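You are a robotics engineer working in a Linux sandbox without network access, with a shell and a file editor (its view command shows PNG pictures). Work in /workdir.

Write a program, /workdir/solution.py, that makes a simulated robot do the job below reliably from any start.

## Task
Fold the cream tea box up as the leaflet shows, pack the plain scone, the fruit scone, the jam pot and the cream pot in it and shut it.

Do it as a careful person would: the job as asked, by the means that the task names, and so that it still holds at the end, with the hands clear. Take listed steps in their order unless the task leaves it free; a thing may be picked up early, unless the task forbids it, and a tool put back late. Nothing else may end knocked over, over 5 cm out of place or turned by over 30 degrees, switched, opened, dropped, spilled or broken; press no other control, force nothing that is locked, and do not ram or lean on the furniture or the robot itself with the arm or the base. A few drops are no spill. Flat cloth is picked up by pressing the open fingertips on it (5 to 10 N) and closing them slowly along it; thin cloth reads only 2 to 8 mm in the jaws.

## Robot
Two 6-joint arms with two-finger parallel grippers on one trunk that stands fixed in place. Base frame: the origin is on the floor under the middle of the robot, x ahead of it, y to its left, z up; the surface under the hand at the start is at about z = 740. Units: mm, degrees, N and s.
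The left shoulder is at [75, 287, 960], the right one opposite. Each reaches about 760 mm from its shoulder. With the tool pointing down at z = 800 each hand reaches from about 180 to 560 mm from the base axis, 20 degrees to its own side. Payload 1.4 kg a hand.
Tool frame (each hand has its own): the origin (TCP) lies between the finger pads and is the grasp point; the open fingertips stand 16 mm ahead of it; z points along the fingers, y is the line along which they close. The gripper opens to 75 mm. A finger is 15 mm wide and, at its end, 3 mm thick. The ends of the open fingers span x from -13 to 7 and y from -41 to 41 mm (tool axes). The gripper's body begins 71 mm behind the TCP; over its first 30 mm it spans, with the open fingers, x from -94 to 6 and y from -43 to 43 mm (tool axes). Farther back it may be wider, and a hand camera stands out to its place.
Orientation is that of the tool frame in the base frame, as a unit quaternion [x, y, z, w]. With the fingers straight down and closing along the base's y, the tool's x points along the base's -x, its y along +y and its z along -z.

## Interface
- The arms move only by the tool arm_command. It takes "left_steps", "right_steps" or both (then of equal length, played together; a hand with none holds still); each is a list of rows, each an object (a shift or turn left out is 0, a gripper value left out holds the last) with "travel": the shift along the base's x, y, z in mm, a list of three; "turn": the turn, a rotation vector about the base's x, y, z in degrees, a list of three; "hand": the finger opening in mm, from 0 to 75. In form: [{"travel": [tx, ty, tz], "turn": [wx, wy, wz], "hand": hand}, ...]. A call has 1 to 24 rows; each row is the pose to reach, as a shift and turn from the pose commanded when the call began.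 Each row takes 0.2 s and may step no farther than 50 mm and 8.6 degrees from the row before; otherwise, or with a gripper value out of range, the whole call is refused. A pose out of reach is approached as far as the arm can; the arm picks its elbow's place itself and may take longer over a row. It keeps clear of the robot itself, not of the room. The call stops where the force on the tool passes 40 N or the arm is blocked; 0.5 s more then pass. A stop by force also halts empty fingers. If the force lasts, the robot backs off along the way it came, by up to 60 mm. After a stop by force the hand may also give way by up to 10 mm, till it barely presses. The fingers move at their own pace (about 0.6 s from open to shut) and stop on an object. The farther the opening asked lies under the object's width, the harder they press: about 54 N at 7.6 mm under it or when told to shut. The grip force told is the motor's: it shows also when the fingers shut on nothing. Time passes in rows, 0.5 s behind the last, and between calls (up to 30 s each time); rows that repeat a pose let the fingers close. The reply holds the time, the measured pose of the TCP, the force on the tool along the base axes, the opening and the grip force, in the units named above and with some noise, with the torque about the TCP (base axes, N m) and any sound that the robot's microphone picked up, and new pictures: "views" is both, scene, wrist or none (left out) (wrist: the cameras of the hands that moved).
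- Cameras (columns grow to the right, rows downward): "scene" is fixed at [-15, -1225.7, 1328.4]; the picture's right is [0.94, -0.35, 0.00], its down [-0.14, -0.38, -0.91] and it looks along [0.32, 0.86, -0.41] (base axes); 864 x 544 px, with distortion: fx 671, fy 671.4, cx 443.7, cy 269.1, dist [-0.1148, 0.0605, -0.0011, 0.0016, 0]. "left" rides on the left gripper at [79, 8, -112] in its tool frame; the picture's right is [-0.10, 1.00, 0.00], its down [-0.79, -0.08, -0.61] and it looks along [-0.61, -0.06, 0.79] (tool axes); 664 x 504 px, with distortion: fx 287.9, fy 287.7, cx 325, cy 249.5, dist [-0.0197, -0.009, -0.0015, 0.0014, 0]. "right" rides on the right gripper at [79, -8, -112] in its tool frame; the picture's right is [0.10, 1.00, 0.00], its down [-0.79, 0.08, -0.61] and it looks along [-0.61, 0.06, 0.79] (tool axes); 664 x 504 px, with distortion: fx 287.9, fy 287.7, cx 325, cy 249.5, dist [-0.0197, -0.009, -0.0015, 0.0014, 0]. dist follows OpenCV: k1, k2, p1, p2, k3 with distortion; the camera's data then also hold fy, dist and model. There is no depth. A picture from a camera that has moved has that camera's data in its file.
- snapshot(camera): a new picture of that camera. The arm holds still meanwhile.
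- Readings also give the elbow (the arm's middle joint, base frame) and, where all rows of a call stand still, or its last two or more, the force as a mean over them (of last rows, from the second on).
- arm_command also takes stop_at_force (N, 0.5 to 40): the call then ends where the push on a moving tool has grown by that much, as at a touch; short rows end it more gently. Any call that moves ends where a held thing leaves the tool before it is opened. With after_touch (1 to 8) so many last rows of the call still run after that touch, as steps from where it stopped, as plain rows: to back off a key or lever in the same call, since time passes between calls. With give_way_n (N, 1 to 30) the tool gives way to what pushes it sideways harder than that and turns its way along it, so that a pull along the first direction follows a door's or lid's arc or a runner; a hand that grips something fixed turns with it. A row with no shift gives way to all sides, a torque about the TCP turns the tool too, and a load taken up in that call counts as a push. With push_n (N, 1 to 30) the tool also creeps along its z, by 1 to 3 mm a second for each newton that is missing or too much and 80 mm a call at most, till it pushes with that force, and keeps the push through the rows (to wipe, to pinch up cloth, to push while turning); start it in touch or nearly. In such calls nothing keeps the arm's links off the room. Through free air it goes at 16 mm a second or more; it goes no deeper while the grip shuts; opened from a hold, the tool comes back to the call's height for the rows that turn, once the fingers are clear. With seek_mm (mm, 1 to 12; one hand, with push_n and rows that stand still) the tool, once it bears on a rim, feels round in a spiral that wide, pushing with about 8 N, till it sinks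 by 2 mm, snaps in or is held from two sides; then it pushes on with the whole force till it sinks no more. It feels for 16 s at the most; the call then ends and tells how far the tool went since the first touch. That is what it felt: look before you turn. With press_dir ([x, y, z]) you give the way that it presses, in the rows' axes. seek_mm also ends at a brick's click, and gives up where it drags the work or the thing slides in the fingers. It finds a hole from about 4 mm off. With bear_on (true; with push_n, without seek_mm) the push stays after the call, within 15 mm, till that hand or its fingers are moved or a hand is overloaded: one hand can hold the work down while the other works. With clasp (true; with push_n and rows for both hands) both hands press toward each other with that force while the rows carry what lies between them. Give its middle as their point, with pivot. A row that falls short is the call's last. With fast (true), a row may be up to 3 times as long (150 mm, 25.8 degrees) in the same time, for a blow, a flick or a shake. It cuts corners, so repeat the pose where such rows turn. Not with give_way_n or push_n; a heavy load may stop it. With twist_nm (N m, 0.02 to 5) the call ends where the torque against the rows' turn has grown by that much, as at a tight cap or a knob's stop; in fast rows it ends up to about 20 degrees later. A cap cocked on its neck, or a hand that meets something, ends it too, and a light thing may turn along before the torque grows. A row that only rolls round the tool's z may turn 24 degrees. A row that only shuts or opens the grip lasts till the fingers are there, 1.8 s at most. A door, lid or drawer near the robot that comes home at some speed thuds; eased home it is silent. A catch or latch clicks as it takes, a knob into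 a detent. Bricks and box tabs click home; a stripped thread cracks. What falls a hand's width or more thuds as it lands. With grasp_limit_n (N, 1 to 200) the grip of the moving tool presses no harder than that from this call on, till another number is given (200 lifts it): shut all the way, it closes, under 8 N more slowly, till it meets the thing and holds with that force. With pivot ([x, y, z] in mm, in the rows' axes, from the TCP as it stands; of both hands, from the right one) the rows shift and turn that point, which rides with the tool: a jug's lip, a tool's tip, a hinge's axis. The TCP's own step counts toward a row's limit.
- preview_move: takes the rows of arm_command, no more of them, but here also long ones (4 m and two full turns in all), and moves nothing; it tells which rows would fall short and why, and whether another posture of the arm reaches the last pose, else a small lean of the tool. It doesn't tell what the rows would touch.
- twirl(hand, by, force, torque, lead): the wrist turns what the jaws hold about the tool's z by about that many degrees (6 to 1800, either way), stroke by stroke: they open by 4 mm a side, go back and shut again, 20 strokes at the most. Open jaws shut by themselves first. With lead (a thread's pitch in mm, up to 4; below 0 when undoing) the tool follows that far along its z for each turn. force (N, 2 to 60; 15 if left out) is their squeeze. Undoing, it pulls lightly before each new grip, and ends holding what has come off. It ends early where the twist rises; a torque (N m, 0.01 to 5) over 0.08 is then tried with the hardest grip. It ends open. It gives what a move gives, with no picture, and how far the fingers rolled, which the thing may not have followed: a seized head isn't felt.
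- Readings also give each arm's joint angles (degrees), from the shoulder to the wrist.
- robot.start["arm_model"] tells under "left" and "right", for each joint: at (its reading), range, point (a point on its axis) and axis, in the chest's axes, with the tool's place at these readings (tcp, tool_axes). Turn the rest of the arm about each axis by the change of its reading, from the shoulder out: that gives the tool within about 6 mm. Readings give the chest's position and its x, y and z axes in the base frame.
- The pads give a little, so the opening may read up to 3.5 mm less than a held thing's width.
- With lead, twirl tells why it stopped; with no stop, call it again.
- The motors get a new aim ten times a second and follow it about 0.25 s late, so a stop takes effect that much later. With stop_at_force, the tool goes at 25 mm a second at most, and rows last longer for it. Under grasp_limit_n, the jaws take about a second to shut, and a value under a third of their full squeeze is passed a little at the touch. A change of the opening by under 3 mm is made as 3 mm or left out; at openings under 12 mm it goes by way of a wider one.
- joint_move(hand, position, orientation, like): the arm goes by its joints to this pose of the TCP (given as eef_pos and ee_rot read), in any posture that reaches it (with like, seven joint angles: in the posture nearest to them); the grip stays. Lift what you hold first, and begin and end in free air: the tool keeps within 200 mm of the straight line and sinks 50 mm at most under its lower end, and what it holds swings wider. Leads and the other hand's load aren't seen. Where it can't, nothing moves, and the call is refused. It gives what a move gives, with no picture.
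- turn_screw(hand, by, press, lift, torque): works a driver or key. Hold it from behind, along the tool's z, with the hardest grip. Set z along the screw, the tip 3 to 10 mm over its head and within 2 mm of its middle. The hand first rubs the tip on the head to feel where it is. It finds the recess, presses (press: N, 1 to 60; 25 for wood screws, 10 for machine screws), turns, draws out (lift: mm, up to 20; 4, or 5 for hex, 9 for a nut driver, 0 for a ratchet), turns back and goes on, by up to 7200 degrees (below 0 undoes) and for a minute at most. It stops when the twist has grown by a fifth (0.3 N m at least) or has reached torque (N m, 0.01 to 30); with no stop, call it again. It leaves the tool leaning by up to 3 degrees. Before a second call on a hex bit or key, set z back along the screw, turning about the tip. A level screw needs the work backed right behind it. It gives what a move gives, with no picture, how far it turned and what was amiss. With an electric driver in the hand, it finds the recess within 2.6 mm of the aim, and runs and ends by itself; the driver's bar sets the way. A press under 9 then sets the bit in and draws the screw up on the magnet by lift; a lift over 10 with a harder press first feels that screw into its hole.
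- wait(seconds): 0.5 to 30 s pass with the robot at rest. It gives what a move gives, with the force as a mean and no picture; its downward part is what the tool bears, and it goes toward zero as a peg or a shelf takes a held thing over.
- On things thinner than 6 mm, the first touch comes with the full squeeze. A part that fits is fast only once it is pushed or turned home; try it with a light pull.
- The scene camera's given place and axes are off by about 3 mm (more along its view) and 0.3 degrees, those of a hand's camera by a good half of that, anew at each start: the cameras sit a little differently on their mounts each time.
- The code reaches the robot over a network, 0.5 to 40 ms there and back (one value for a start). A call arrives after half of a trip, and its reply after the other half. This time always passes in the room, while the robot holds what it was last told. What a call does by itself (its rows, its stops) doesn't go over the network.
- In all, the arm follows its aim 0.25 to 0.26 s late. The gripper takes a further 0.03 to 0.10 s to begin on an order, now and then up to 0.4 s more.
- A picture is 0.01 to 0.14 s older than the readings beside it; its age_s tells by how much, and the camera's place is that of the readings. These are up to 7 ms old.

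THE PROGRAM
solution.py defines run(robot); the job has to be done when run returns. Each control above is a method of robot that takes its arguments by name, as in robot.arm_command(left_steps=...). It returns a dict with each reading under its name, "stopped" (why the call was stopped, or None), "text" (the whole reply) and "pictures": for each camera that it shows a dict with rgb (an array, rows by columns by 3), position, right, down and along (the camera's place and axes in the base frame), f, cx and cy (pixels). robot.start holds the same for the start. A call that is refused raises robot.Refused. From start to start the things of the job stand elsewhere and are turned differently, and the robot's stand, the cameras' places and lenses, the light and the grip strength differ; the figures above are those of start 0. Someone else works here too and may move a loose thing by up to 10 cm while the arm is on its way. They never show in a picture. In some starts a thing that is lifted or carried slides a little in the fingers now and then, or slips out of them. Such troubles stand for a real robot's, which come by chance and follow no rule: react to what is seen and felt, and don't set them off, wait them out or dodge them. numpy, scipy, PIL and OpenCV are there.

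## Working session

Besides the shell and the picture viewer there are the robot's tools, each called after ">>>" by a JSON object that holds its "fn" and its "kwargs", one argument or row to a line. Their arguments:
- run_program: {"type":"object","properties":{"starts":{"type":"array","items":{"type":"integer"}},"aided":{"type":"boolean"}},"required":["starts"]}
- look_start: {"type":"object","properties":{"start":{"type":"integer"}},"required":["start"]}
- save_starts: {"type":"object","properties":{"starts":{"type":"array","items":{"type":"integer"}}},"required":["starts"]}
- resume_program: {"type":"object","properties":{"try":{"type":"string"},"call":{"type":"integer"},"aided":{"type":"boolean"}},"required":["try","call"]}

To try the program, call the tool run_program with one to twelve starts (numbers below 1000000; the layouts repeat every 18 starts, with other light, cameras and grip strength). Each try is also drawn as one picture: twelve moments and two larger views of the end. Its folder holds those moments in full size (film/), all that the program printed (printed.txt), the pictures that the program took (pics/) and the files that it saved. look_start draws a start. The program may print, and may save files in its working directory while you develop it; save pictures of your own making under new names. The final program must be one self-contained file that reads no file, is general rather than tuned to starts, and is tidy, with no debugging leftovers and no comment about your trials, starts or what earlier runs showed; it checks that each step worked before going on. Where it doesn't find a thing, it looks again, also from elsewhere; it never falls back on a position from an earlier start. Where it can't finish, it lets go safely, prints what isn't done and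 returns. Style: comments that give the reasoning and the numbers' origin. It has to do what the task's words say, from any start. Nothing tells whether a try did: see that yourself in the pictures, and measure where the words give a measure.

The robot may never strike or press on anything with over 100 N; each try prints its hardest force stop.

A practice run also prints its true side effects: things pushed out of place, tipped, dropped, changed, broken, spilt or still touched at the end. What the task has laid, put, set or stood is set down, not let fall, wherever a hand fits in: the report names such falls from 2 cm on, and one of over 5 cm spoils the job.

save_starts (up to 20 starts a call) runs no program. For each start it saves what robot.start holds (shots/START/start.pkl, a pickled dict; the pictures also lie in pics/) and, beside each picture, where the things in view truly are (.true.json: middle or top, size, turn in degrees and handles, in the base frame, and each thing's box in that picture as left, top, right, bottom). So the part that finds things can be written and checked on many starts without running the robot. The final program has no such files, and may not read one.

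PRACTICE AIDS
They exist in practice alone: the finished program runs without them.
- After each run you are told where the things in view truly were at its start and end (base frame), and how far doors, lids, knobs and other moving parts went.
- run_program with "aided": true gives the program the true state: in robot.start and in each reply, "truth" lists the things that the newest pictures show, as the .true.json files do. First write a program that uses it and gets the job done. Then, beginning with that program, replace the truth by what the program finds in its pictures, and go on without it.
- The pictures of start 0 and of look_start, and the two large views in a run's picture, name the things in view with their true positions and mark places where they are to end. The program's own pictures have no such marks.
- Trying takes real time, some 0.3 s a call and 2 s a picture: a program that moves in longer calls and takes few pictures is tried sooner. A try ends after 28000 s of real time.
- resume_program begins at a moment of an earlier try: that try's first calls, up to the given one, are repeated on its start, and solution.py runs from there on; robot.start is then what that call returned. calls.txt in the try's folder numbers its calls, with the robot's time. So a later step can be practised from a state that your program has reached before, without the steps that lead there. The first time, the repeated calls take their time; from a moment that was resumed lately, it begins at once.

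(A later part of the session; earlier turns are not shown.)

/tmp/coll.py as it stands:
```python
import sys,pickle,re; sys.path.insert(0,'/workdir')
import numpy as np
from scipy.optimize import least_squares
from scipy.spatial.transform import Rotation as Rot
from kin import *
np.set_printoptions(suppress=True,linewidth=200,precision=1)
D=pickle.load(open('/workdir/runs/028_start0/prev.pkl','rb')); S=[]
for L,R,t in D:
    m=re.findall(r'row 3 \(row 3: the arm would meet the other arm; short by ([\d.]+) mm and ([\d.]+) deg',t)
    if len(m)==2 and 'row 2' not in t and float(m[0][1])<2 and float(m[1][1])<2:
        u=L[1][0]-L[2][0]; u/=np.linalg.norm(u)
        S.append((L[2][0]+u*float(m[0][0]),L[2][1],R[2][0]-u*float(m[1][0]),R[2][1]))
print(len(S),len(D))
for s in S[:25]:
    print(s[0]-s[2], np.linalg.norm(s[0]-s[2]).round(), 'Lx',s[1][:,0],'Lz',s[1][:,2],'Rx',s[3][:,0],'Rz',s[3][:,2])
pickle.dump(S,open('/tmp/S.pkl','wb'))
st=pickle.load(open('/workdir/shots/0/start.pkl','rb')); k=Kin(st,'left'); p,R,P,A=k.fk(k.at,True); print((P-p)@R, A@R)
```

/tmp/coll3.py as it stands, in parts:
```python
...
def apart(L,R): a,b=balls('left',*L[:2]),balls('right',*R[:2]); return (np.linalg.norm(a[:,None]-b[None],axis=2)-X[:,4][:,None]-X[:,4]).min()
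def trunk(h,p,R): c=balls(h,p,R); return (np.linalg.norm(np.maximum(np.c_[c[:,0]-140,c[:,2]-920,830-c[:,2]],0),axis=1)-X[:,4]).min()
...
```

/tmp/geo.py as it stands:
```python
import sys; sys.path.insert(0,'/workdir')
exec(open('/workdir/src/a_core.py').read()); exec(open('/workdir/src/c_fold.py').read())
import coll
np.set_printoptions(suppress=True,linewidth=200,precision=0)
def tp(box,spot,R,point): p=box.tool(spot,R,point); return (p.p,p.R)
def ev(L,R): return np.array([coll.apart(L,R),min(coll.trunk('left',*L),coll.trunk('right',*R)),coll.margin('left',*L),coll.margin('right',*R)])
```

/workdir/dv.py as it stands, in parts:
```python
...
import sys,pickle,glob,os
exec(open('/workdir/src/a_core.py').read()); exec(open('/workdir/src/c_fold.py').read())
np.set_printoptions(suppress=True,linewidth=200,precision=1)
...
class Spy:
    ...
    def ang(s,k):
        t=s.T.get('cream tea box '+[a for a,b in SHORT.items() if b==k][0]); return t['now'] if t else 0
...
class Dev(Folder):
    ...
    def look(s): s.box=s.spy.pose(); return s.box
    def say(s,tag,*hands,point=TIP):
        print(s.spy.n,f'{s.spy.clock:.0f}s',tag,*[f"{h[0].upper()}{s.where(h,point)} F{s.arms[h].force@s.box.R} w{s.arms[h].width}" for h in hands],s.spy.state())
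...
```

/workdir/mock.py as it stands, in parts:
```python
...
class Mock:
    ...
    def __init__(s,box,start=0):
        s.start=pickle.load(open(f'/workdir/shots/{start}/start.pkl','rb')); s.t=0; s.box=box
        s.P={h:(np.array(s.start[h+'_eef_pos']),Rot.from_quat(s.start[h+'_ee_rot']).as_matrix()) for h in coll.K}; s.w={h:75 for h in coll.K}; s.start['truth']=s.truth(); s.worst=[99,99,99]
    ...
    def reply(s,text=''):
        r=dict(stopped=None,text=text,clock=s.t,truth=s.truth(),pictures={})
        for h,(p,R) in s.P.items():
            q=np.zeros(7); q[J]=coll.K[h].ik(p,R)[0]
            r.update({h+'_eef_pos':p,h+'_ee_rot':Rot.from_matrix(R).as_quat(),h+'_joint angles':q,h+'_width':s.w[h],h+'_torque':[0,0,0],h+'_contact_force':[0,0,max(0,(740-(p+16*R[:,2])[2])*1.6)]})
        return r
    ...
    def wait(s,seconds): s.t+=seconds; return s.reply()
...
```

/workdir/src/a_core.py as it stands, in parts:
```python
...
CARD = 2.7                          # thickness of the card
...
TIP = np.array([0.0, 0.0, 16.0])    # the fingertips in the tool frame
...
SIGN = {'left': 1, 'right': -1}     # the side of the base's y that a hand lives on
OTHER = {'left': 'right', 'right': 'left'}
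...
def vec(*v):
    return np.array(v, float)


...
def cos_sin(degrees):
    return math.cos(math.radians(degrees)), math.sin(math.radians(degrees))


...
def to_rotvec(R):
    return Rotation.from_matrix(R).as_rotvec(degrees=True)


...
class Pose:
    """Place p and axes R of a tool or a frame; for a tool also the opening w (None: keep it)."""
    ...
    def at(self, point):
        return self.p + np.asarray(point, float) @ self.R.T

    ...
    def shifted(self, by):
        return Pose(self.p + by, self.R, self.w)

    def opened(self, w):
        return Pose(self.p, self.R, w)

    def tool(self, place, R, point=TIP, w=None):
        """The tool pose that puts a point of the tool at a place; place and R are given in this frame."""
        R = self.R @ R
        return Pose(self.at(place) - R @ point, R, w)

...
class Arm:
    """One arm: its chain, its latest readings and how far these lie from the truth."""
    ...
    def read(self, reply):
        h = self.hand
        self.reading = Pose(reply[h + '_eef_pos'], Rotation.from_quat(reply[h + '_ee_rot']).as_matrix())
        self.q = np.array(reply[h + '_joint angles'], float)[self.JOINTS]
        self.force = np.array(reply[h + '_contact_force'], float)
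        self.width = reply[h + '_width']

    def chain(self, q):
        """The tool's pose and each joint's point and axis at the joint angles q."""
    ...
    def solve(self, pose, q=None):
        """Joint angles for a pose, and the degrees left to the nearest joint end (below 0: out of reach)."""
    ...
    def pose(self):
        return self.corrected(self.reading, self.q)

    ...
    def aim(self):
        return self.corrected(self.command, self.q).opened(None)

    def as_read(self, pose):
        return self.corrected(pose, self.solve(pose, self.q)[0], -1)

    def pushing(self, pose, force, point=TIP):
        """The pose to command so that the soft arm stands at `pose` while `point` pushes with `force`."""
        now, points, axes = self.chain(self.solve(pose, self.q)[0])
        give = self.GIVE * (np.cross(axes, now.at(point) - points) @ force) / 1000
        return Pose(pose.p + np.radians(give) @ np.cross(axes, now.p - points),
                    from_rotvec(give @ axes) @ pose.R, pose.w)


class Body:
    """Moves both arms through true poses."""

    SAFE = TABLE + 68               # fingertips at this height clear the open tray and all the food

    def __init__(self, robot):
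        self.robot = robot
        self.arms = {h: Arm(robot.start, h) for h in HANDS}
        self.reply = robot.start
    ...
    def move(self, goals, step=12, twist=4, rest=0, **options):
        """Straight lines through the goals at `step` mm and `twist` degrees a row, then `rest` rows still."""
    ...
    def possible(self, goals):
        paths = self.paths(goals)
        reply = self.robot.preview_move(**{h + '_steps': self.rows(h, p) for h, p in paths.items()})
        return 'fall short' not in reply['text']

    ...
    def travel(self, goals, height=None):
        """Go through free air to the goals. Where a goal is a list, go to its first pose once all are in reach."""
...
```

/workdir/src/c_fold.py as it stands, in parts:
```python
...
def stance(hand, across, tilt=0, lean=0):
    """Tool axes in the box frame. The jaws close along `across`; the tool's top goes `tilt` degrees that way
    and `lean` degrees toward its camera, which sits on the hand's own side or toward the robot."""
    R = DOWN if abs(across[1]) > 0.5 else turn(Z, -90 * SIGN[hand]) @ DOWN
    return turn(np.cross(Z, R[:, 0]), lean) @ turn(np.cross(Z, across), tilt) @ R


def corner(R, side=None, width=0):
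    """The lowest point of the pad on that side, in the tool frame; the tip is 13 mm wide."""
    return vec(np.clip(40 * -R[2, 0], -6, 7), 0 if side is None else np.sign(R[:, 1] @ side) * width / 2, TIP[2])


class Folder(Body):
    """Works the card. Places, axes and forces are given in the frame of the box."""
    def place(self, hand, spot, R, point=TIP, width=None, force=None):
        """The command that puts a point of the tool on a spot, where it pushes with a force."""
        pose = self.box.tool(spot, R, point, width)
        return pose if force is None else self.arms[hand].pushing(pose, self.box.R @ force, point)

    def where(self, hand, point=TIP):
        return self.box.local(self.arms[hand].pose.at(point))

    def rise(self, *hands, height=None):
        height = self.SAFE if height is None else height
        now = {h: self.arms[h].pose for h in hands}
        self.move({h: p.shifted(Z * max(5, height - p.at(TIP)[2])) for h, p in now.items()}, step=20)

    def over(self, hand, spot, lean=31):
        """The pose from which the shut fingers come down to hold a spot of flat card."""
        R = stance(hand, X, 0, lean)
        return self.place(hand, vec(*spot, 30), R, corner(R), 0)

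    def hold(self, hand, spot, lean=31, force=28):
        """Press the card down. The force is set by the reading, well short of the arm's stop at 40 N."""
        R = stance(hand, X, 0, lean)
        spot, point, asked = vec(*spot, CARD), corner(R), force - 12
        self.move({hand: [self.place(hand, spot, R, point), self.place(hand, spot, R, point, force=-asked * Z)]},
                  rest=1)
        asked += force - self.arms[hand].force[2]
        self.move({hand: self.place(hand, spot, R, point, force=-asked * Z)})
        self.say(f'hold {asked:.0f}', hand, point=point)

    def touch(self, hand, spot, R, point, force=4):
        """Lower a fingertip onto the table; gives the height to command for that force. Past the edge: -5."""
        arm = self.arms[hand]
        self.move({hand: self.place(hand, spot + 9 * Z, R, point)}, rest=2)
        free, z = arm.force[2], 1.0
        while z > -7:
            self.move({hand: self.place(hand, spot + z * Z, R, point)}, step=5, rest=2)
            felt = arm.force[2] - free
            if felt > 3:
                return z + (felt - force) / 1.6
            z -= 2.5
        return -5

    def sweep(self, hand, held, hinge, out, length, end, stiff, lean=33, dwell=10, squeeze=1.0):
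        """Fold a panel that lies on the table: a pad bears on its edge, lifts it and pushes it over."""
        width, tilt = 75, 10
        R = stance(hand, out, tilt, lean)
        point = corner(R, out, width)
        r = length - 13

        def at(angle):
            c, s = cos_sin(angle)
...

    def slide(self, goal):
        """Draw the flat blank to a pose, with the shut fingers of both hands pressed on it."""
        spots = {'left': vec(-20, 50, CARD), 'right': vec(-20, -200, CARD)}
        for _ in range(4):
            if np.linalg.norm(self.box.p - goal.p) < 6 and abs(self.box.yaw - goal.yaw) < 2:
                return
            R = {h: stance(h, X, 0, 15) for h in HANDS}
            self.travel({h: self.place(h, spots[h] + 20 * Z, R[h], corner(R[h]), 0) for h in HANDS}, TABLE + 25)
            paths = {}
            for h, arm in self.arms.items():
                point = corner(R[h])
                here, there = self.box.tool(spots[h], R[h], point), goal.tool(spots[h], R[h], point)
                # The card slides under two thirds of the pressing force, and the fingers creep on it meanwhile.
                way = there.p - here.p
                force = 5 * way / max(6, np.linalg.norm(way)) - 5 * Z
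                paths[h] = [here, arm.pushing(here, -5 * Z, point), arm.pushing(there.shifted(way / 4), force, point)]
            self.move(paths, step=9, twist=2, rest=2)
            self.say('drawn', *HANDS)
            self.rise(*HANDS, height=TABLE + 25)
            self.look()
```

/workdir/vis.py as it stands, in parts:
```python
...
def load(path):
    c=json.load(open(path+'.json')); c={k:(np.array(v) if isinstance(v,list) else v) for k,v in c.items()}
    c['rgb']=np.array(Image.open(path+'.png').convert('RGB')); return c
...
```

>>> {"fn": "run_program", "kwargs": {
  "starts": [0],
  "aided": true
}}

```text
start 0: the program crashed; ended at 20 s after 12 calls; force stops 1, the hardest at 42 N; side effects: tea carton is still touched; tea carton right side is still touched; picture: runs/036_start0/film.png
truly, at the start (base frame, mm): cream tea box middle [443.0, 8.0, 741.0], turned 176.0 degrees; plain scone middle [447.0, 347.0, 760.0], turned 157.0 degrees; cream tea box inside top [442.0, 6.0, 743.0], turned 176.0 degrees; fruit scone middle [530.0, 312.0, 760.0], turned -163.0 degrees; jam pot middle [465.0, -460.0, 760.0], turned 110.0 degrees; cream pot middle [380.0, -490.0, 759.0], turned 110.0 degrees; cream tea box right back ear middle [330.0, -95.0, 741.0], turned to 0.0 degrees (shut 90.0, open 0.0); cream tea box right lid wing middle [333.0, -205.0, 741.0], turned to 0.0 degrees (shut 90.0, open 0.0); cream tea box right front ear middle [344.0, 127.0, 741.0], turned to -0.0 degrees (shut 90.0, open 0.0); cream tea box right side middle [337.0, 15.0, 741.0], turned to 0.0 degrees (shut 90.0, open 0.0); cream tea box lid middle [429.0, -208.0, 741.0], turned to 0.0 degrees (shut 90.0, open 0.0); cream tea box back wall middle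 [436.0, -103.0, 741.0], turned to -0.0 degrees (shut 90.0, open 0.0); cream tea box front wall middle [450.0, 118.0, 741.0], turned to -0.0 degrees (shut 90.0, open 0.0); cream tea box wall top middle [451.0, 143.0, 741.0], turned to 0.0 degrees (shut 90.0, open 0.0); cream tea box lid flap middle [423.0, -309.0, 741.0], turned to 0.0 degrees (shut 90.0, open 0.0); cream tea box inner wall middle [453.0, 168.0, 741.0], turned to 0.0 degrees (shut 90.0, open 0.0)
truly, at the end (base frame, mm): cream tea box middle [398.0, 25.0, 741.0], turned 179.0 degrees; plain scone middle [447.0, 347.0, 760.0], turned 157.0 degrees; cream tea box inside top [398.0, 24.0, 743.0], turned 179.0 degrees; fruit scone middle [530.0, 312.0, 760.0], turned -163.0 degrees; jam pot middle [465.0, -460.0, 760.0], turned 110.0 degrees; cream pot middle [380.0, -490.0, 759.0], turned 110.0 degrees; cream tea box front wall middle [400.0, 136.0, 741.0], turned to 0.0 degrees (shut 90.0, open 0.0); cream tea box right back ear middle [290.0, -82.0, 742.0], turned to 0.1 degrees (shut 90.0, open 0.0); cream tea box right side middle [292.0, 28.0, 741.0], turned to 0.0 degrees (shut 90.0, open 0.0); cream tea box wall top middle [401.0, 161.0, 742.0], turned to -0.0 degrees (shut 90.0, open 0.0); cream tea box inner wall middle [402.0, 186.0, 742.0], turned to -0.0 degrees (shut 90.0, open 0.0); cream tea box back wall middle [395.0, -85.0, 741.0], turned to -0.0 degrees (shut 90.0, open 0.0); cream tea box right front ear middle [295.0, 141.0, 742.0], turned to 0.0 degrees (shut 90.0, open 0.0); cream tea box left front ear middle [506.0, 136.0, 742.0], turned to 0.0 degrees (shut 90.0, open 0.0); cream tea box left side middle [503.0, 23.0, 742.0], turned to 0.1 degrees (shut 90.0, open 0.0);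 cream tea box right lid wing middle [296.0, -191.0, 742.0], turned to 0.4 degrees (shut 90.0, open 0.0)
truly, parts that move: cream tea box right back ear turns from 90 (shut) to 0 (open) degrees: 0 at the start, 0 to 0.1 on the way, 0.1 at the end; cream tea box right lid wing turns from 90 (shut) to 0 (open) degrees: 0 at the start, 0 to 0.4 on the way, 0.4 at the end; cream tea box right front ear turns from 90 (shut) to 0 (open) degrees: -0 at the start, -0 to -0 on the way, 0 at the end; cream tea box right side turns from 90 (shut) to 0 (open) degrees: 0 at the start, 0 to 0.2 on the way, 0 at the end; cream tea box lid turns from 90 (shut) to 0 (open) degrees: 0 at the start, 0 to 0 on the way, -0 at the end; cream tea box back wall turns from 90 (shut) to 0 (open) degrees: -0 at the start, -0 to -0 on the way, -0 at the end; cream tea box front wall turns from 90 (shut) to 0 (open) degrees: -0 at the start, -0 to -0 on the way, 0 at the end; cream tea box wall top turns from 90 (shut) to 0 (open) degrees: 0 at the start, 0 to 0 on the way, -0 at the end
3 8s drawn L[-86.   61.3   1.3] F[ 5.8 -0.9 11.1] w0.0 R[ -71.6 -176.9    1.9] F[ 5.3 -1.9 11.1] w0.0 box[401.  24.] -1.7 
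8 14s hold 22 L[-9.8 64.9 -6.7] F[ 0.5  0.6 27.2] w0.0 box[397.  26.] -1.1 
11 18s touch -0.4 R[-133.6  -62.2   -0.6] F[-2.2 -2.4  6.7] w74.9 box[397.  26.] -1.1 
   ! 12 arm_command ['stops so far: 1, the hardest at 42 N', 'stopped in row 10 (right hand): the force on the tool passed its limit at 42 N (the readings are from after the stop); the commanded pose is now the measured one']
Traceback (most recent call last):
  File "solution.py", line 5, in run
    d.sweep('right',(0,58),vec(-84,-62,CARD/2),-X,43,138,4.5)
    ~~~~~~~^^^^^^^^^^^^^^^^^^^^^^^^^^^^^^^^^^^^^^^^^^^^^^^^^^
  File "<string>", line 87, in sweep
  File "<string>", line 223, in move
<run_path>.Trouble: stopped in row 10 (right hand): the force on the tool passed its limit at 42 N (the readings are from after the stop); the commanded pose is now the measured one
```

```bash
cd /workdir; python3 - <<'E'
s=open('src/a_core.py').read()
a=s.index("        now, points, axes = self.chain(self.solve(pose, self.q)[0])"); b=s.index("class Body")
s=s[:a]+'''        q = self.solve(pose, self.q)[0]
        now, points, axes = self.chain(q)
        bent = self.chain(q + self.GIVE * (np.cross(axes, now.at(point) - points) @ force) / 1000)[0]
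        return Pose(pose.p + bent.p - now.p, bent.R @ now.R.T @ pose.R, pose.w)


'''+s[b:]
open('src/a_core.py','w').write(s)
E
cat > /tmp/g2.py <<'E'
exec(open('/tmp/geo.py').read())
import pickle
np.set_printoptions(precision=1)
st=pickle.load(open('/workdir/shots/0/start.pkl','rb')); a=Arm(st,'right'); box=Pose((397,26,740),np.eye(3))
for lean in (0,15,33):
    R=stance('right',-X,10,lean); o=corner(R,-X,75); p=box.tool((-127,-62,0),R,o); q=a.solve(p)[0]
    now,P,A=a.chain(q); J=np.cross(A,now.at(o)-P).T
    print(lean,'q',q,'\nC mm/N\n',np.round(J@np.diag(np.radians(a.GIVE))@J.T/1000,2))
    b=a.pushing(p,12*X,o); print(b.at(o)-p.at(o),to_rotvec(b.R@p.R.T))
    print(np.round(np.linalg.inv(J@np.diag(np.radians(a.GIVE))@J.T/1000),2))
E
python3 /tmp/g2.py
```

```text
0 q [ 55.1  37.7 108.3  28.3  98.2 -35.4] 
C mm/N
 [[ 4.7  1.7  0.3]
 [ 1.7  6.1 -0.2]
 [ 0.3 -0.2  0.7]]
[55.4 19.1  9.5] [  3.  -12.2   0.9]
[[ 0.2 -0.1 -0.1]
 [-0.1  0.2  0.1]
 [-0.1  0.1  1.6]]
15 q [ 50.9  29.3 122.3  10.5  88.5 -37.5] 
C mm/N
 [[5.2 1.9 0.8]
 [1.9 6.  1. ]
 [0.8 1.  0.7]]
[62.2 20.7 16.4] [  3.4 -13.7  -0.2]
[[ 0.2 -0.  -0.2]
 [-0.   0.2 -0.3]
 [-0.2 -0.3  2.3]]
33 q [ 43.7  23.8 138.2 -13.   74.4 -39. ] 
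C mm/N
 [[5.8 1.8 1.3]
 [1.8 4.6 2.1]
 [1.3 2.1 1.3]]
[68.4 17.8 24.3] [  3.2 -15.4  -2.2]
[[ 0.2  0.1 -0.4]
 [ 0.1  0.9 -1.6]
 [-0.4 -1.6  3.8]]
```

```bash
cd /workdir; cat > solution.py <<'E'
def run(robot):
    exec(open('/workdir/dv.py').read(),globals())
    d=Dev(robot); h='right'; a=d.arms[h]
    R=stance(h,-X,10,33); o=corner(R,-X,75); P=vec(-127,-62,0.6)
    d.move({h:d.place(h,P-6*X+12*Z,R,o)},rest=2); d.say('up',h,point=o); print(a.q, d.spy.r.start['right_torque'])
    d.move({h:d.place(h,P-6*X+Z*-1,R,o)},rest=2); d.say('down',h,point=o); print(a.q)
    for N in (0,2,4,6,8,10,12):
        c=d.place(h,P,R,o,force=N*X)
        d.move({h:c},rest=1); d.say(N,h,point=o); print('   q',a.q,a.solve(a.command,a.q)[0]-a.q,d.reply['right_torque'])
        if np.linalg.norm(a.force)>30: break
E
```

```text
(no output)
```

>>> {"fn": "resume_program", "kwargs": {
  "try": "036_start0",
  "call": 11,
  "aided": true
}}

```text
start 0: the program ran to its end; ended at 27 s after 9 calls; force stops 0; side effects: tea carton is still touched; picture: runs/037_start0/film.png
truly, at the start (base frame, mm): cream tea box middle [443.0, 8.0, 741.0], turned 176.0 degrees; plain scone middle [447.0, 347.0, 760.0], turned 157.0 degrees; cream tea box inside top [442.0, 6.0, 743.0], turned 176.0 degrees; fruit scone middle [530.0, 312.0, 760.0], turned -163.0 degrees; jam pot middle [465.0, -460.0, 760.0], turned 110.0 degrees; cream pot middle [380.0, -490.0, 759.0], turned 110.0 degrees; cream tea box right back ear middle [330.0, -95.0, 741.0], turned to 0.0 degrees (shut 90.0, open 0.0); cream tea box right lid wing middle [333.0, -205.0, 741.0], turned to 0.0 degrees (shut 90.0, open 0.0); cream tea box right front ear middle [344.0, 127.0, 741.0], turned to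 -0.0 degrees (shut 90.0, open 0.0); cream tea box right side middle [337.0, 15.0, 741.0], turned to 0.0 degrees (shut 90.0, open 0.0); cream tea box lid middle [429.0, -208.0, 741.0], turned to 0.0 degrees (shut 90.0, open 0.0); cream tea box back wall middle [436.0, -103.0, 741.0], turned to -0.0 degrees (shut 90.0, open 0.0); cream tea box front wall middle [450.0, 118.0, 741.0], turned to -0.0 degrees (shut 90.0, open 0.0); cream tea box wall top middle [451.0, 143.0, 741.0], turned to 0.0 degrees (shut 90.0, open 0.0); cream tea box lid flap middle [423.0, -309.0, 741.0], turned to 0.0 degrees (shut 90.0, open 0.0); cream tea box inner wall middle [453.0, 168.0, 741.0], turned to 0.0 degrees (shut 90.0, open 0.0)
truly, at the end (base frame, mm): cream tea box middle [405.0, 26.0, 741.0], turned -178.0 degrees; plain scone middle [447.0, 347.0, 760.0], turned 157.0 degrees; cream tea box inside top [405.0, 24.0, 743.0], turned -178.0 degrees; fruit scone middle [530.0, 312.0, 760.0], turned -163.0 degrees; jam pot middle [465.0, -460.0, 760.0], turned 110.0 degrees; cream pot middle [380.0, -490.0, 759.0], turned 110.0 degrees; cream tea box front wall middle [402.0, 137.0, 742.0], turned to 0.1 degrees (shut 90.0, open 0.0); cream tea box wall top middle [401.0, 162.0, 742.0], turned to -0.0 degrees (shut 90.0, open 0.0); cream tea box back wall middle [409.0, -85.0, 742.0], turned to 0.2 degrees (shut 90.0, open 0.0); cream tea box right side middle [300.0, 23.0, 741.0], turned to 0.0 degrees (shut 90.0, open 0.0); cream tea box right back ear middle [303.0, -87.0, 742.0], turned to 0.1 degrees (shut 90.0, open 0.0); cream tea box inner wall middle [400.0, 186.0, 742.0], turned to -0.0 degrees (shut 90.0, open 0.0); cream tea box right front ear middle [296.0, 135.0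, 742.0], turned to 0.1 degrees (shut 90.0, open 0.0); cream tea box left front ear middle [507.0, 142.0, 742.0], turned to 0.1 degrees (shut 90.0, open 0.0); cream tea box left side middle [511.0, 29.0, 742.0], turned to 0.2 degrees (shut 90.0, open 0.0); cream tea box left back ear middle [514.0, -81.0, 742.0], turned to 0.3 degrees (shut 90.0, open 0.0)
truly, parts that move: cream tea box right back ear turns from 90 (shut) to 0 (open) degrees: 0 at the start, 0 to 0.1 on the way, 0.1 at the end; cream tea box right lid wing turns from 90 (shut) to 0 (open) degrees: 0 at the start, 0 to 0.4 on the way, 0.4 at the end; cream tea box right front ear turns from 90 (shut) to 0 (open) degrees: -0 at the start, -0 to 0.1 on the way, 0.1 at the end; cream tea box right side turns from 90 (shut) to 0 (open) degrees: 0 at the start, 0 to 0.2 on the way, 0 at the end; cream tea box lid turns from 90 (shut) to 0 (open) degrees: 0 at the start, 0 to 0 on the way, -0 at the end; cream tea box back wall turns from 90 (shut) to 0 (open) degrees: -0 at the start, -0 to 0.2 on the way, 0.2 at the end; cream tea box front wall turns from 90 (shut) to 0 (open) degrees: -0 at the start, -0 to 0.1 on the way, 0.1 at the end; cream tea box wall top turns from 90 (shut) to 0 (open) degrees: 0 at the start, 0 to 0 on the way, -0 at the end
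1 19s up R[-132.6  -62.2   10. ] F[-0.3 -0.3 -1.8] w74.9 box[397.  26.] -1.1 
[ 45.4  19.6 140.9 -14.2  75.1 -31.4] [-0.1, 0.23, 0.1]
2 20s down R[-132.1  -62.2   -0.7] F[-0.9 -2.1  8. ] w74.9 box[397.  26.] -1.1 
[ 45.3  22.2 141.2 -17.   75.  -31.4]
3 22s 0 R[-131.2  -62.5   -0.5] F[-1.8 -1.6  3.1] w75.1 box[397.  26.] -1.1 
   q [ 44.5  22.6 140.2 -15.6  73.8 -31.6] [ 0.  -0.1 -0.  -0.6  0.8 -0.5] [0.03, 0.11, 0.06]
4 22s 2 R[-124.6  -61.     0.2] F[-2.7 -2.5  0.4] w75.1 box[397.  26.] -1.1 
   q [ 44.3  22.7 139.9 -16.4  74.6 -32.1] [ 0.  -0.3  0.  -1.5  1.3 -0.8] [0.09, 0.06, 0.09]
5 23s 4 R[-123.4  -61.2    0.5] F[-3.8 -0.6 -2.8] w75.1 box[397.  26.] -1.1 
   q [ 44.2  22.6 140.  -16.5  74.6 -32.3] [-0.1 -0.2 -0.3 -3.1  2.5 -1.3] [0.04, 0.09, 0.04]
6 24s 6 R[-122.2  -61.4    0.7] F[-7.9 -0.6  0.4] w75.1 box[398.  26.] -1.1 
   q [ 44.1  22.7 139.9 -16.5  74.7 -32.5] [-0.2 -0.4 -0.5 -4.8  3.7 -1.8] [0.02, 0.11, 0.11]
7 25s 8 R[-119.9  -62.     0.9] F[-8.8 -4.5  1.2] w75.1 box[399.  26.] -1.1 
   q [ 44.1  22.7 139.6 -16.1  75.2 -32.9] [-0.3 -0.5 -0.4 -7.   4.5 -2.1] [0.07, 0.22, 0.18]
8 26s 10 R[-114.4  -64.2    0.9] F[-10.1  -4.5  -0.5] w75.1 box[402.  26.] 0.6 
   q [ 43.9  22.6 139.4 -16.2  76.1 -33.7] [-0.3 -0.5 -0.5 -8.6  4.8 -2.1] [0.06, 0.22, 0.23]
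9 27s 12 R[-62.3 -45.2  20.2] F[ 0.7  0.7 -0.8] w74.9 box[405.  26.] 1.7 
   q [ 43.4  22.6 138.7 -26.4  81.9 -35.7] [-0.  -0.5 -0.  -0.1  0.3 -0.8] [0.02, 0.09, -0.02]
```

```bash
cd /workdir; cat > /tmp/g1.py <<'E'
exec(open('/tmp/geo.py').read())
for bx,by in ((395,0),):
  box=Pose((bx,by,740),np.eye(3))
  for h,sx in (('right',-1),('left',1)):
    o=OTHER[h]; s=SIGN[h]
    for wl,hl in ((15,15),(25,25),(33,31)):
      for sep in (0,30,60,90):
        RH=stance(o,X,0,hl); out=[]
        for x,z,t,hz in ((133,30,12,30),(133,0,12,3),(112,32,12,3)):
            R=stance(h,X*sx,t,wl); W=tp(box,(sx*x,s*sep/2,z),R,corner(R,X*sx,30)); H=tp(box,(-sx*40,-s*sep/2,hz),RH,corner(RH))
            out.append(ev(*((W,H) if h=='left' else (H,W))))
        print(bx,by,h,wl,hl,sep,np.min(out[1:],0),out[0])
E
python3 /tmp/g1.py
```

```text
395 0 right 15 15 0 [14. 19. 45. 55.] [22. 19. 41. 56.]
395 0 right 15 15 30 [10. 19. 47. 51.] [18. 19. 43. 53.]
395 0 right 15 15 60 [28. 19. 48. 48.] [34. 19. 44. 49.]
395 0 right 15 15 90 [30. 19. 50. 45.] [44. 19. 45. 46.]
395 0 right 25 25 0 [21. 22. 57. 45.] [22. 19. 53. 46.]
395 0 right 25 25 30 [38. 22. 58. 41.] [39. 19. 54. 43.]
395 0 right 25 25 60 [32. 22. 59. 38.] [45. 19. 54. 40.]
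395 0 right 25 25 90 [31. 22. 59. 35.] [43. 19. 55. 37.]
395 0 right 33 31 0 [38. 27. 63. 37.] [39. 19. 60. 38.]
395 0 right 33 31 30 [34. 27. 62. 34.] [47. 19. 60. 35.]
395 0 right 33 31 60 [31. 27. 62. 31.] [42. 19. 60. 33.]
395 0 right 33 31 90 [34. 27. 61. 29.] [48. 19. 60. 30.]
395 0 left 15 15 0 [  4. 118. -44.  58.] [ -3. 118. -47.  53.]
395 0 left 15 15 30 [ 13. 118. -32.  59.] [ 13. 118. -40.  55.]
395 0 left 15 15 60 [ 31. 118. -32.  60.] [ 31. 118. -32.  56.]
395 0 left 15 15 90 [ 34. 118. -25.  62.] [ 42. 118. -29.  57.]
395 0 left 25 25 0 [  8. 118. -23.  69.] [ 21. 118. -27.  65.]
395 0 left 25 25 30 [ 35. 118. -16.  67.] [ 42. 118. -20.  66.]
395 0 left 25 25 60 [ 29. 118. -11.  64.] [ 40. 118. -14.  65.]
395 0 left 25 25 90 [ 31. 118.  -7.  61.] [ 47. 118.  -9.  63.]
395 0 left 33 31 0 [ 32. 118.  -8.  64.] [ 43. 118. -12.  65.]
395 0 left 33 31 30 [ 26. 118.  -3.  61.] [ 40. 118.  -6.  63.]
395 0 left 33 31 60 [ 33. 118.  14.  59.] [ 48. 118.   6.  60.]
395 0 left 33 31 90 [ 23. 118.  17.  57.] [ 47. 118.  12.  58.]
```

```bash
cd /workdir; cat > /tmp/g1.py <<'E'
exec(open('/tmp/geo.py').read())
for bx,by in ((395,0),):
  box=Pose((bx,by,740),np.eye(3))
  for h,sx in (('right',-1),('left',1)):
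    o=OTHER[h]; s=SIGN[h]
    for wl,hl in ((33,31),(38,38),(42,42)):
      for sep in (40,60,80,100):
        RH=stance(o,X,0,hl); out=[]
        for x,z,t,hz in ((112,32,12,3),(86,30,12,3),(60,20,12,3),(60,20,0,3)):
            R=stance(h,X*sx,t,wl); W=tp(box,(sx*x,s*60,z),R,corner(R,X*sx,30)); H=tp(box,(-sx*45,s*(60-sep),hz),RH,corner(RH))
            out.append(ev(*((W,H) if h=='left' else (H,W))))
        print(bx,by,h,wl,hl,sep,np.array(out)[:,0],np.min(out,0)[1:])
E
python3 /tmp/g1.py
```

```text
395 0 right 33 31 40 [39. 16. -5. -6.] [40. 62. 31.]
395 0 right 33 31 60 [36. 10. -4. -8.] [40. 63. 31.]
395 0 right 33 31 80 [36. 11. -3. -0.] [40. 62. 31.]
395 0 right 33 31 100 [43. 22. 13.  1.] [40. 61. 31.]
395 0 right 38 38 40 [35.  9. -6. -4.] [40. 57. 28.]
395 0 right 38 38 60 [38. 14.  3.  4.] [40. 56. 28.]
395 0 right 38 38 80 [47. 28. 11. -3.] [40. 55. 28.]
395 0 right 38 38 100 [60. 41. 22.  8.] [40. 55. 28.]
395 0 right 42 42 40 [37. 13.  1.  6.] [40. 53. 25.]
395 0 right 42 42 60 [46. 26.  9. -4.] [40. 52. 25.]
395 0 right 42 42 80 [58. 38. 17.  3.] [40. 52. 25.]
395 0 right 42 42 100 [67. 49. 33. 20.] [40. 51. 25.]
395 0 left 33 31 40 [31. 12. -6. -4.] [113.  23.  66.]
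395 0 left 33 31 60 [37. 19.  6.  2.] [113.  23.  63.]
395 0 left 33 31 80 [29.  4. -0.  1.] [113.  23.  59.]
395 0 left 33 31 100 [29.  5.  1. -7.] [113.  23.  56.]
395 0 left 38 38 40 [34. 14. 11.  5.] [113.  27.  60.]
395 0 left 38 38 60 [28.  2. -3.  0.] [113.  27.  57.]
395 0 left 38 38 80 [31.  8.  5. -7.] [113.  27.  54.]
395 0 left 38 38 100 [41. 25. 18.  5.] [113.  27.  52.]
395 0 left 42 42 40 [28.  3. -2.  5.] [114.  29.  57.]
395 0 left 42 42 60 [30.  7.  2. -6.] [114.  29.  54.]
395 0 left 42 42 80 [39. 23. 15.  2.] [114.  29.  51.]
395 0 left 42 42 100 [54. 41. 31. 19.] [114.  29.  49.]
```

```bash
cd /workdir; python3 - <<'E'
s=open('src/c_fold.py').read()
a=s.index("    def hold(self"); b=s.index("    def touch(self")
s=s[:a]+'''    def hold(self, hand, spot, lean=31, force=28):
        """Press the card down, with the force set by the reading, well short of the arm's stop at 40 N.
        Gives the command for that hand as a function of a further push along the table."""
        R = stance(hand, X, 0, lean)
        spot, point, asked = vec(*spot, CARD), corner(R), force - 12

        def bracing(push):
            return self.place(hand, spot, R, point, force=push - asked * Z)

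        self.move({hand: [self.place(hand, spot, R, point), bracing(0 * Z)]}, rest=1)
        asked += force - self.arms[hand].force[2]
        self.move({hand: bracing(0 * Z)})
        self.say(f'hold {asked:.0f}', hand, point=point)
        return bracing

'''+s[b:]
a=s.index("    def sweep(self"); b=s.index("    def slide(self")
s=s[:a]+'''    def sweep(self, hand, held, hinge, out, length, start, end, stiff, lean=33, dwell=10, squeeze=1.0):
        """Fold a panel from one angle to another: a pad bears on its edge, lifts it and pushes it over."""
        other, width, tilt = OTHER[hand], 30 if start < 10 else 60, 12
        R = stance(hand, out, tilt, lean)
        point = corner(R, out, width)
        r = length - 13
        depth = np.clip(length * cos_sin(start)[1] - 5, -1.5, 13)     # of the fingertip under the edge

        def force(angle):
            c, s = cos_sin(angle)
            if angle >= 90:
                return (Z * c - out * s) * stiff * np.interp(angle, (90, 135), (1.0, length / r))
            inward = stiff * (squeeze * np.interp(angle, (10, 20, 35, 60, 90), (2.8, 2.2, 1.6, 1.2, 1.0))
                              if start < 10 else 1.3)
            return -out * inward + Z * np.clip((stiff - inward * s) / c, 0, stiff)

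        def at(angle, share=1.0):
            c, s = cos_sin(angle)
            if angle < 90:
                spot = hinge + out * (length * c + CARD / 2 * s) + Z * min(length * s - depth, r)
            else:
                spot = hinge + r * (out * c + Z * s) - (Z * c - out * s) * CARD / 2
            return self.place(hand, spot, R, point, force=force(angle) * share)

        def pushed(poses, forces):
            return {hand: poses, other: [bracing(-0.5 * (f @ out) * out) for f in forces]}

        def through(angles):
            return pushed([at(a) for a in angles], [force(a) for a in angles])

        first = vec(*(hinge + out * (length * cos_sin(start)[0] + 7))[:2], 0)
        angles = [a for a in (10, 20, 32, 45, 60, 75, 90, 105, 120, 135, 150) if start + 5 < a < end - 5] + [end]
        self.travel({other: self.over(other, held), hand: self.place(hand, first + 40 * Z, R, point, width)})
        bracing = self.hold(other, held)
        shares = (0, 0.25, 0.5, 0.75, 1)
        if start < 10:
            z = self.touch(hand, first, R, point)
            self.say(f'touch {z:.1f}', hand, point=point)
            forces = [force(0) @ out * out * k for k in shares]
            self.move(pushed([self.place(hand, first - out * 7 + Z * z, R, point, force=f) for f in forces], forces))
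            self.say('push', hand, other, point=point)
            self.move(through(angles[:3]), step=7)
            self.say('lifted', hand, point=point)
            if (self.where(hand, point) - hinge) @ out < length * 0.85 - 20:
                self.rise(hand)
                return False
            self.move(through(angles[3:]), step=6)
        else:
            self.move({hand: at(start, 0).shifted(self.box.R @ out * 9)})
            self.move(pushed([at(start, k) for k in shares[::2]], [force(start) * k for k in shares[::2]]))
            self.say('push', hand, other, point=point)
            self.move(through(angles), step=6)
        self.say('swept', hand, other, point=point)
        self.wait(dwell)
        self.say('held', hand, point=point)
        back = at(end * 0.55, 0).shifted(self.box.R @ out * 12)
        self.move({hand: [at(end * 0.85, 0.6), at(end * 0.7, 0.3), back, back.shifted(25 * Z)], other: bracing(0 * Z)})
        self.say('off', hand, point=point)
        return True

'''+s[b:]
open('src/c_fold.py','w').write(s)
E
cat > solution.py <<'E'
def run(robot):
    exec(open('/workdir/dv.py').read(),globals())
    d=Dev(robot)
    for h,sx,k in (('right',-1,'RS'),('left',1,'LS')):
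        s=SIGN[h]
        for t in range(2):
            ok=d.sweep(h,(-40*sx,s*20),vec(84*sx,s*50,CARD/2),X*sx,43,0,55,4.5,dwell=2,squeeze=1+.2*t)
            d.rise('left','right'); d.look()
            if ok: break
        d.sweep(h,(0,-58*s),vec(84*sx,s*62,CARD/2),X*sx,43,max(12,d.spy.ang(k)),138,4.5)
        d.rise('left','right'); d.look()
    d.say('end')
E
for a in "395 25 0" ; do python3 mock.py $a 2>&1| grep -v '^[0-9]' | tail -4; done; cat runs/036_start0/calls.txt | tr '\n' ';'
```

```text
    ok=d.sweep(h,(-40*sx,s*20),vec(84*sx,s*50,CARD/2),X*sx,43,0,55,4.5,dwell=2,squeeze=1+.2*t)
  File "<string>", line 98, in sweep
  File "<string>", line 256, in travel
<run_path>.Trouble: no way for the arms
1 0.3 s preview_move;2 3.7 s arm_command;3 7.8 s arm_command;4 9.0 s arm_command;5 9.0 s preview_move;6 10.8 s arm_command;7 12.7 s arm_command;8 13.7 s arm_command;9 15.0 s arm_command;10 16.4 s arm_command;11 17.6 s arm_command;12 20.4 s arm_command;
```

```bash
cd /workdir; python3 mock.py 395 25 0 2>&1| grep -v '^[0-9]' | head -6
```

```text
   ! 10 arm_command ['MOCK row 9 apart/trunk/margin [-0. 54. 33.] at left[376.  42. 734.] right[330. -11. 790.]']
   ! 11 arm_command ['MOCK row 1 apart/trunk/margin [-0. 57. 33.] at left[376.  42. 734.] right[331. -10. 795.]']
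   ! 13 arm_command ['MOCK row 5 apart/trunk/margin [-4. 50. 36.] at left[391.  38. 822.] right[315. -15. 829.]']
   ! 14 preview_move ['would fall short row 1 apart/trunk/margin [-4. 50. 35.] at left[391.  39. 822.] right[315. -16. 828.]']
   ! 15 preview_move ['would fall short row 1 apart/trunk/margin [-4. 50. 35.] at left[391.  39. 822.] right[315. -16. 828.]']
   ! 16 preview_move ['would fall short row 1 apart/trunk/margin [-4. 50. 35.] at left[391.  39. 822.] right[315. -16. 828.]']
```

```bash
cd /workdir; cat >> dv.py <<'E'
    def place(s,hand,spot,R,point=TIP,width=None,force=None):
        p=Folder.place(s,hand,spot,R,point,width,force)
        if force is not None: p.nominal=(s.box.tool(spot,R,point,width),s.box.R@force)
        return p
    def move(s,goals,**kw):
        if hasattr(s.spy.r,'actual'):
            for h,g in goals.items():
                g=g[-1] if isinstance(g,list) else g; n=getattr(g,'nominal',None)
                s.spy.r.actual[h]=n and (s.arms[h].as_read(n[0]),-n[1]+3*Z)
        return Folder.move(s,goals,**kw)
E
python3 - <<'E'
s=open('mock.py').read()
s=s.replace("s.t=0; s.box=box","s.t=0; s.box=box; s.actual={}")
s=s.replace("""            q=np.zeros(7); q[J]""","""            F=[0,0,max(0,(740-(p+16*R[:,2])[2])*1.6)]
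            if s.actual.get(h): a,F=s.actual[h]; p,R=a.p,a.R
            q=np.zeros(7); q[J]""").replace("h+'_contact_force':[0,0,max(0,(740-(p+16*R[:,2])[2])*1.6)]","h+'_contact_force':F")
open('mock.py','w').write(s)
E
cat > /tmp/g3.py <<'E'
import sys,io,contextlib; sys.path.insert(0,'/workdir')
from mock import *
exec(open('/workdir/dv.py').read())
for h,sx in (('right',-1),('left',1)):
  s=SIGN[h]
  for hx,hy,wy,t0,t1 in ((45,20,50,0,55),(45,-10,50,0,55),(45,0,65,0,55),(45,-30,50,0,55),(45,-30,65,0,55),(0,-58,62,25,138),(15,-65,68,25,138)):
    m=Mock((395,25,0)); d=Dev(m)
    with contextlib.redirect_stdout(io.StringIO()):
        try: 
            tr=d.travel
            def t(*a,**k): tr(*a,**k); m.worst=[99,99,99]
            d.travel=t
            ok=d.sweep(h,(-hx*sx,s*hy),vec(84*sx,s*wy,CARD/2),X*sx,43,t0,t1,4.5)
        except Trouble as e: ok=e
    print(h,hx,hy,wy,t0,ok,np.round(m.worst))
E
python3 /tmp/g3.py
```

```text
right 45 20 50 0 True [-1.  9. 30.]
right 45 -10 50 0 True [ 2.  9. 30.]
right 45 0 65 0 True [ 7.  8. 27.]
right 45 -30 50 0 True [17.  9. 30.]
right 45 -30 65 0 True [29.  8. 27.]
right 0 -58 62 25 True [26. 26. 31.]
right 15 -65 68 25 True [38. 26. 30.]
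left 45 20 50 0 no way for the arms [99 99 99]
left 45 -10 50 0 no way for the arms [99 99 99]
left 45 0 65 0 True [ 5. 78.  2.]
left 45 -30 50 0 no way for the arms [99 99 99]
left 45 -30 65 0 True [22. 78.  2.]
left 0 -58 62 25 True [26. 99. 18.]
left 15 -65 68 25 True [40. 99. 18.]
```

```bash
cd /workdir; cat > solution.py <<'E'
def run(robot):
    exec(open('/workdir/dv.py').read(),globals())
    import sys; sys.path.insert(0,'/workdir'); import coll
    d=Dev(robot); d.box=Pose((385,25,740),np.eye(3))
    d.spy.__class__.__getattr__=lambda s,k:getattr(s.r,k)
    def bis(f,lo,hi):
        for i in range(6):
            m=(lo+hi)/2
            if f(m): hi=m
            else: lo=m
        return round(hi)
    RL=stance('left',X,0,31); RR=stance('right',-X,12,33)
    d.travel({'left':d.place('left',vec(45,90,70),RL,corner(RL),75),'right':d.place('right',vec(-60,-150,70),RR,corner(RR),75)})
    for wl,wr in ((75,75),(0,30)):
        d.move({'left':d.arms['left'].aim.opened(wl),'right':d.arms['right'].aim.opened(wr)},rest=4)
        for sep in (30,80):
            def f(x):
                L=d.place('left',vec(45,-50+sep,3),RL,corner(RL)); R=d.place('right',vec(45-x,-50,20),RR,corner(RR))
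                f.c=coll.apart((L.p,L.R),(R.p,R.R))
                return d.possible({'left':[L,L],'right':[R.shifted(-Y*150),R]})
            print('apart',wl,wr,sep,bis(f,40,168),round(f.c))
        for z in (0,40,68):
            def g(x):
                R=d.place('right',vec(x-385,-50,z),RR,corner(RR)); g.c=coll.trunk('right',R.p,R.R)
                return d.possible({'right':[R.shifted(X*100-Y*100),R.shifted(-Y*100),R],'left':d.place('left',vec(45,200,70),RL)})
            print('trunk',wr,z,bis(g,170,298),round(g.c))
E
```

```text
(no output)
```

>>> {"fn": "run_program", "kwargs": {
  "starts": [0],
  "aided": true
}}

```text
start 0: the program crashed; ended at 0 s after 1 calls; force stops 0; side effects: none; picture: runs/038_start0/film.png
truly, at the start (base frame, mm): cream tea box middle [443.0, 8.0, 741.0], turned 176.0 degrees; plain scone middle [447.0, 347.0, 760.0], turned 157.0 degrees; cream tea box inside top [442.0, 6.0, 743.0], turned 176.0 degrees; fruit scone middle [530.0, 312.0, 760.0], turned -163.0 degrees; jam pot middle [465.0, -460.0, 760.0], turned 110.0 degrees; cream pot middle [380.0, -490.0, 759.0], turned 110.0 degrees; cream tea box right back ear middle [330.0, -95.0, 741.0], turned to 0.0 degrees (shut 90.0, open 0.0); cream tea box right lid wing middle [333.0, -205.0, 741.0], turned to 0.0 degrees (shut 90.0, open 0.0); cream tea box right front ear middle [344.0, 127.0, 741.0], turned to -0.0 degrees (shut 90.0, open 0.0); cream tea box right side middle [337.0, 15.0, 741.0], turned to 0.0 degrees (shut 90.0, open 0.0); cream tea box lid middle [429.0, -208.0, 741.0], turned to 0.0 degrees (shut 90.0, open 0.0); cream tea box back wall middle [436.0, -103.0, 741.0], turned to -0.0 degrees (shut 90.0, open 0.0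); cream tea box front wall middle [450.0, 118.0, 741.0], turned to -0.0 degrees (shut 90.0, open 0.0); cream tea box wall top middle [451.0, 143.0, 741.0], turned to 0.0 degrees (shut 90.0, open 0.0); cream tea box lid flap middle [423.0, -309.0, 741.0], turned to 0.0 degrees (shut 90.0, open 0.0); cream tea box inner wall middle [453.0, 168.0, 741.0], turned to 0.0 degrees (shut 90.0, open 0.0)
truly, at the end (base frame, mm): cream tea box middle [443.0, 8.0, 741.0], turned 176.0 degrees; plain scone middle [447.0, 347.0, 760.0], turned 157.0 degrees; cream tea box inside top [442.0, 6.0, 743.0], turned 176.0 degrees; fruit scone middle [530.0, 312.0, 760.0], turned -163.0 degrees; jam pot middle [465.0, -460.0, 760.0], turned 110.0 degrees; cream pot middle [380.0, -490.0, 759.0], turned 110.0 degrees; cream tea box right back ear middle [330.0, -95.0, 741.0], turned to 0.0 degrees (shut 90.0, open 0.0); cream tea box right lid wing middle [333.0, -205.0, 741.0], turned to 0.0 degrees (shut 90.0, open 0.0); cream tea box right front ear middle [344.0, 127.0, 741.0], turned to -0.0 degrees (shut 90.0, open 0.0); cream tea box right side middle [337.0, 15.0, 741.0], turned to 0.0 degrees (shut 90.0, open 0.0); cream tea box lid middle [429.0, -208.0, 741.0], turned to 0.0 degrees (shut 90.0, open 0.0); cream tea box back wall middle [436.0, -103.0, 741.0], turned to -0.0 degrees (shut 90.0, open 0.0); cream tea box front wall middle [450.0, 118.0, 741.0], turned to -0.0 degrees (shut 90.0, open 0.0); cream tea box wall top middle [451.0, 143.0, 741.0], turned to 0.0 degrees (shut 90.0, open 0.0); cream tea box lid flap middle [423.0, -309.0, 741.0], turned to 0.0 degrees (shut 90.0, open 0.0); cream tea box inner wall middle [453.0, 168.0, 741.0], turned to 0.0 degrees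 (shut 90.0, open 0.0)
truly, parts that move: cream tea box right back ear turns from 90 (shut) to 0 (open) degrees: 0 at the start, 0 to 0 on the way, 0 at the end; cream tea box right lid wing turns from 90 (shut) to 0 (open) degrees: 0 at the start, 0 to 0 on the way, 0 at the end; cream tea box right front ear turns from 90 (shut) to 0 (open) degrees: -0 at the start, -0 to -0 on the way, -0 at the end; cream tea box right side turns from 90 (shut) to 0 (open) degrees: 0 at the start, 0 to 0 on the way, 0 at the end; cream tea box lid turns from 90 (shut) to 0 (open) degrees: 0 at the start, 0 to 0 on the way, 0 at the end; cream tea box back wall turns from 90 (shut) to 0 (open) degrees: -0 at the start, -0 to -0 on the way, -0 at the end; cream tea box front wall turns from 90 (shut) to 0 (open) degrees: -0 at the start, -0 to -0 on the way, -0 at the end; cream tea box wall top turns from 90 (shut) to 0 (open) degrees: 0 at the start, 0 to 0 on the way, 0 at the end
Traceback (most recent call last):
  File "solution.py", line 13, in run
    d.travel({'left':d.place('left',vec(45,90,70),RL,corner(RL),75),'right':d.place('right',vec(-60,-150,70),RR,corner(RR),75)})
    ~~~~~~~~^^^^^^^^^^^^^^^^^^^^^^^^^^^^^^^^^^^^^^^^^^^^^^^^^^^^^^^^^^^^^^^^^^^^^^^^^^^^^^^^^^^^^^^^^^^^^^^^^^^^^^^^^^^^^^^^^^^^
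  File "<string>", line 254, in travel
  File "<string>", line 55, in move
TypeError: 'function' object does not support item assignment
```

```bash
cd /workdir; sed -i "s/if hasattr(s.spy.r,'actual'):/if type(s.spy.r).__name__=='Mock':/" dv.py; python3 mock.py | tail
```

```text
apart 75 75 80 42 5
trunk 75 0 230 3
trunk 75 40 268 10
trunk 75 68 268 10
apart 0 30 30 104 -3
apart 0 30 80 42 5
trunk 30 0 230 3
trunk 30 40 268 10
trunk 30 68 268 10
worst [54. 53.  3.] time 6.300000000000001
```

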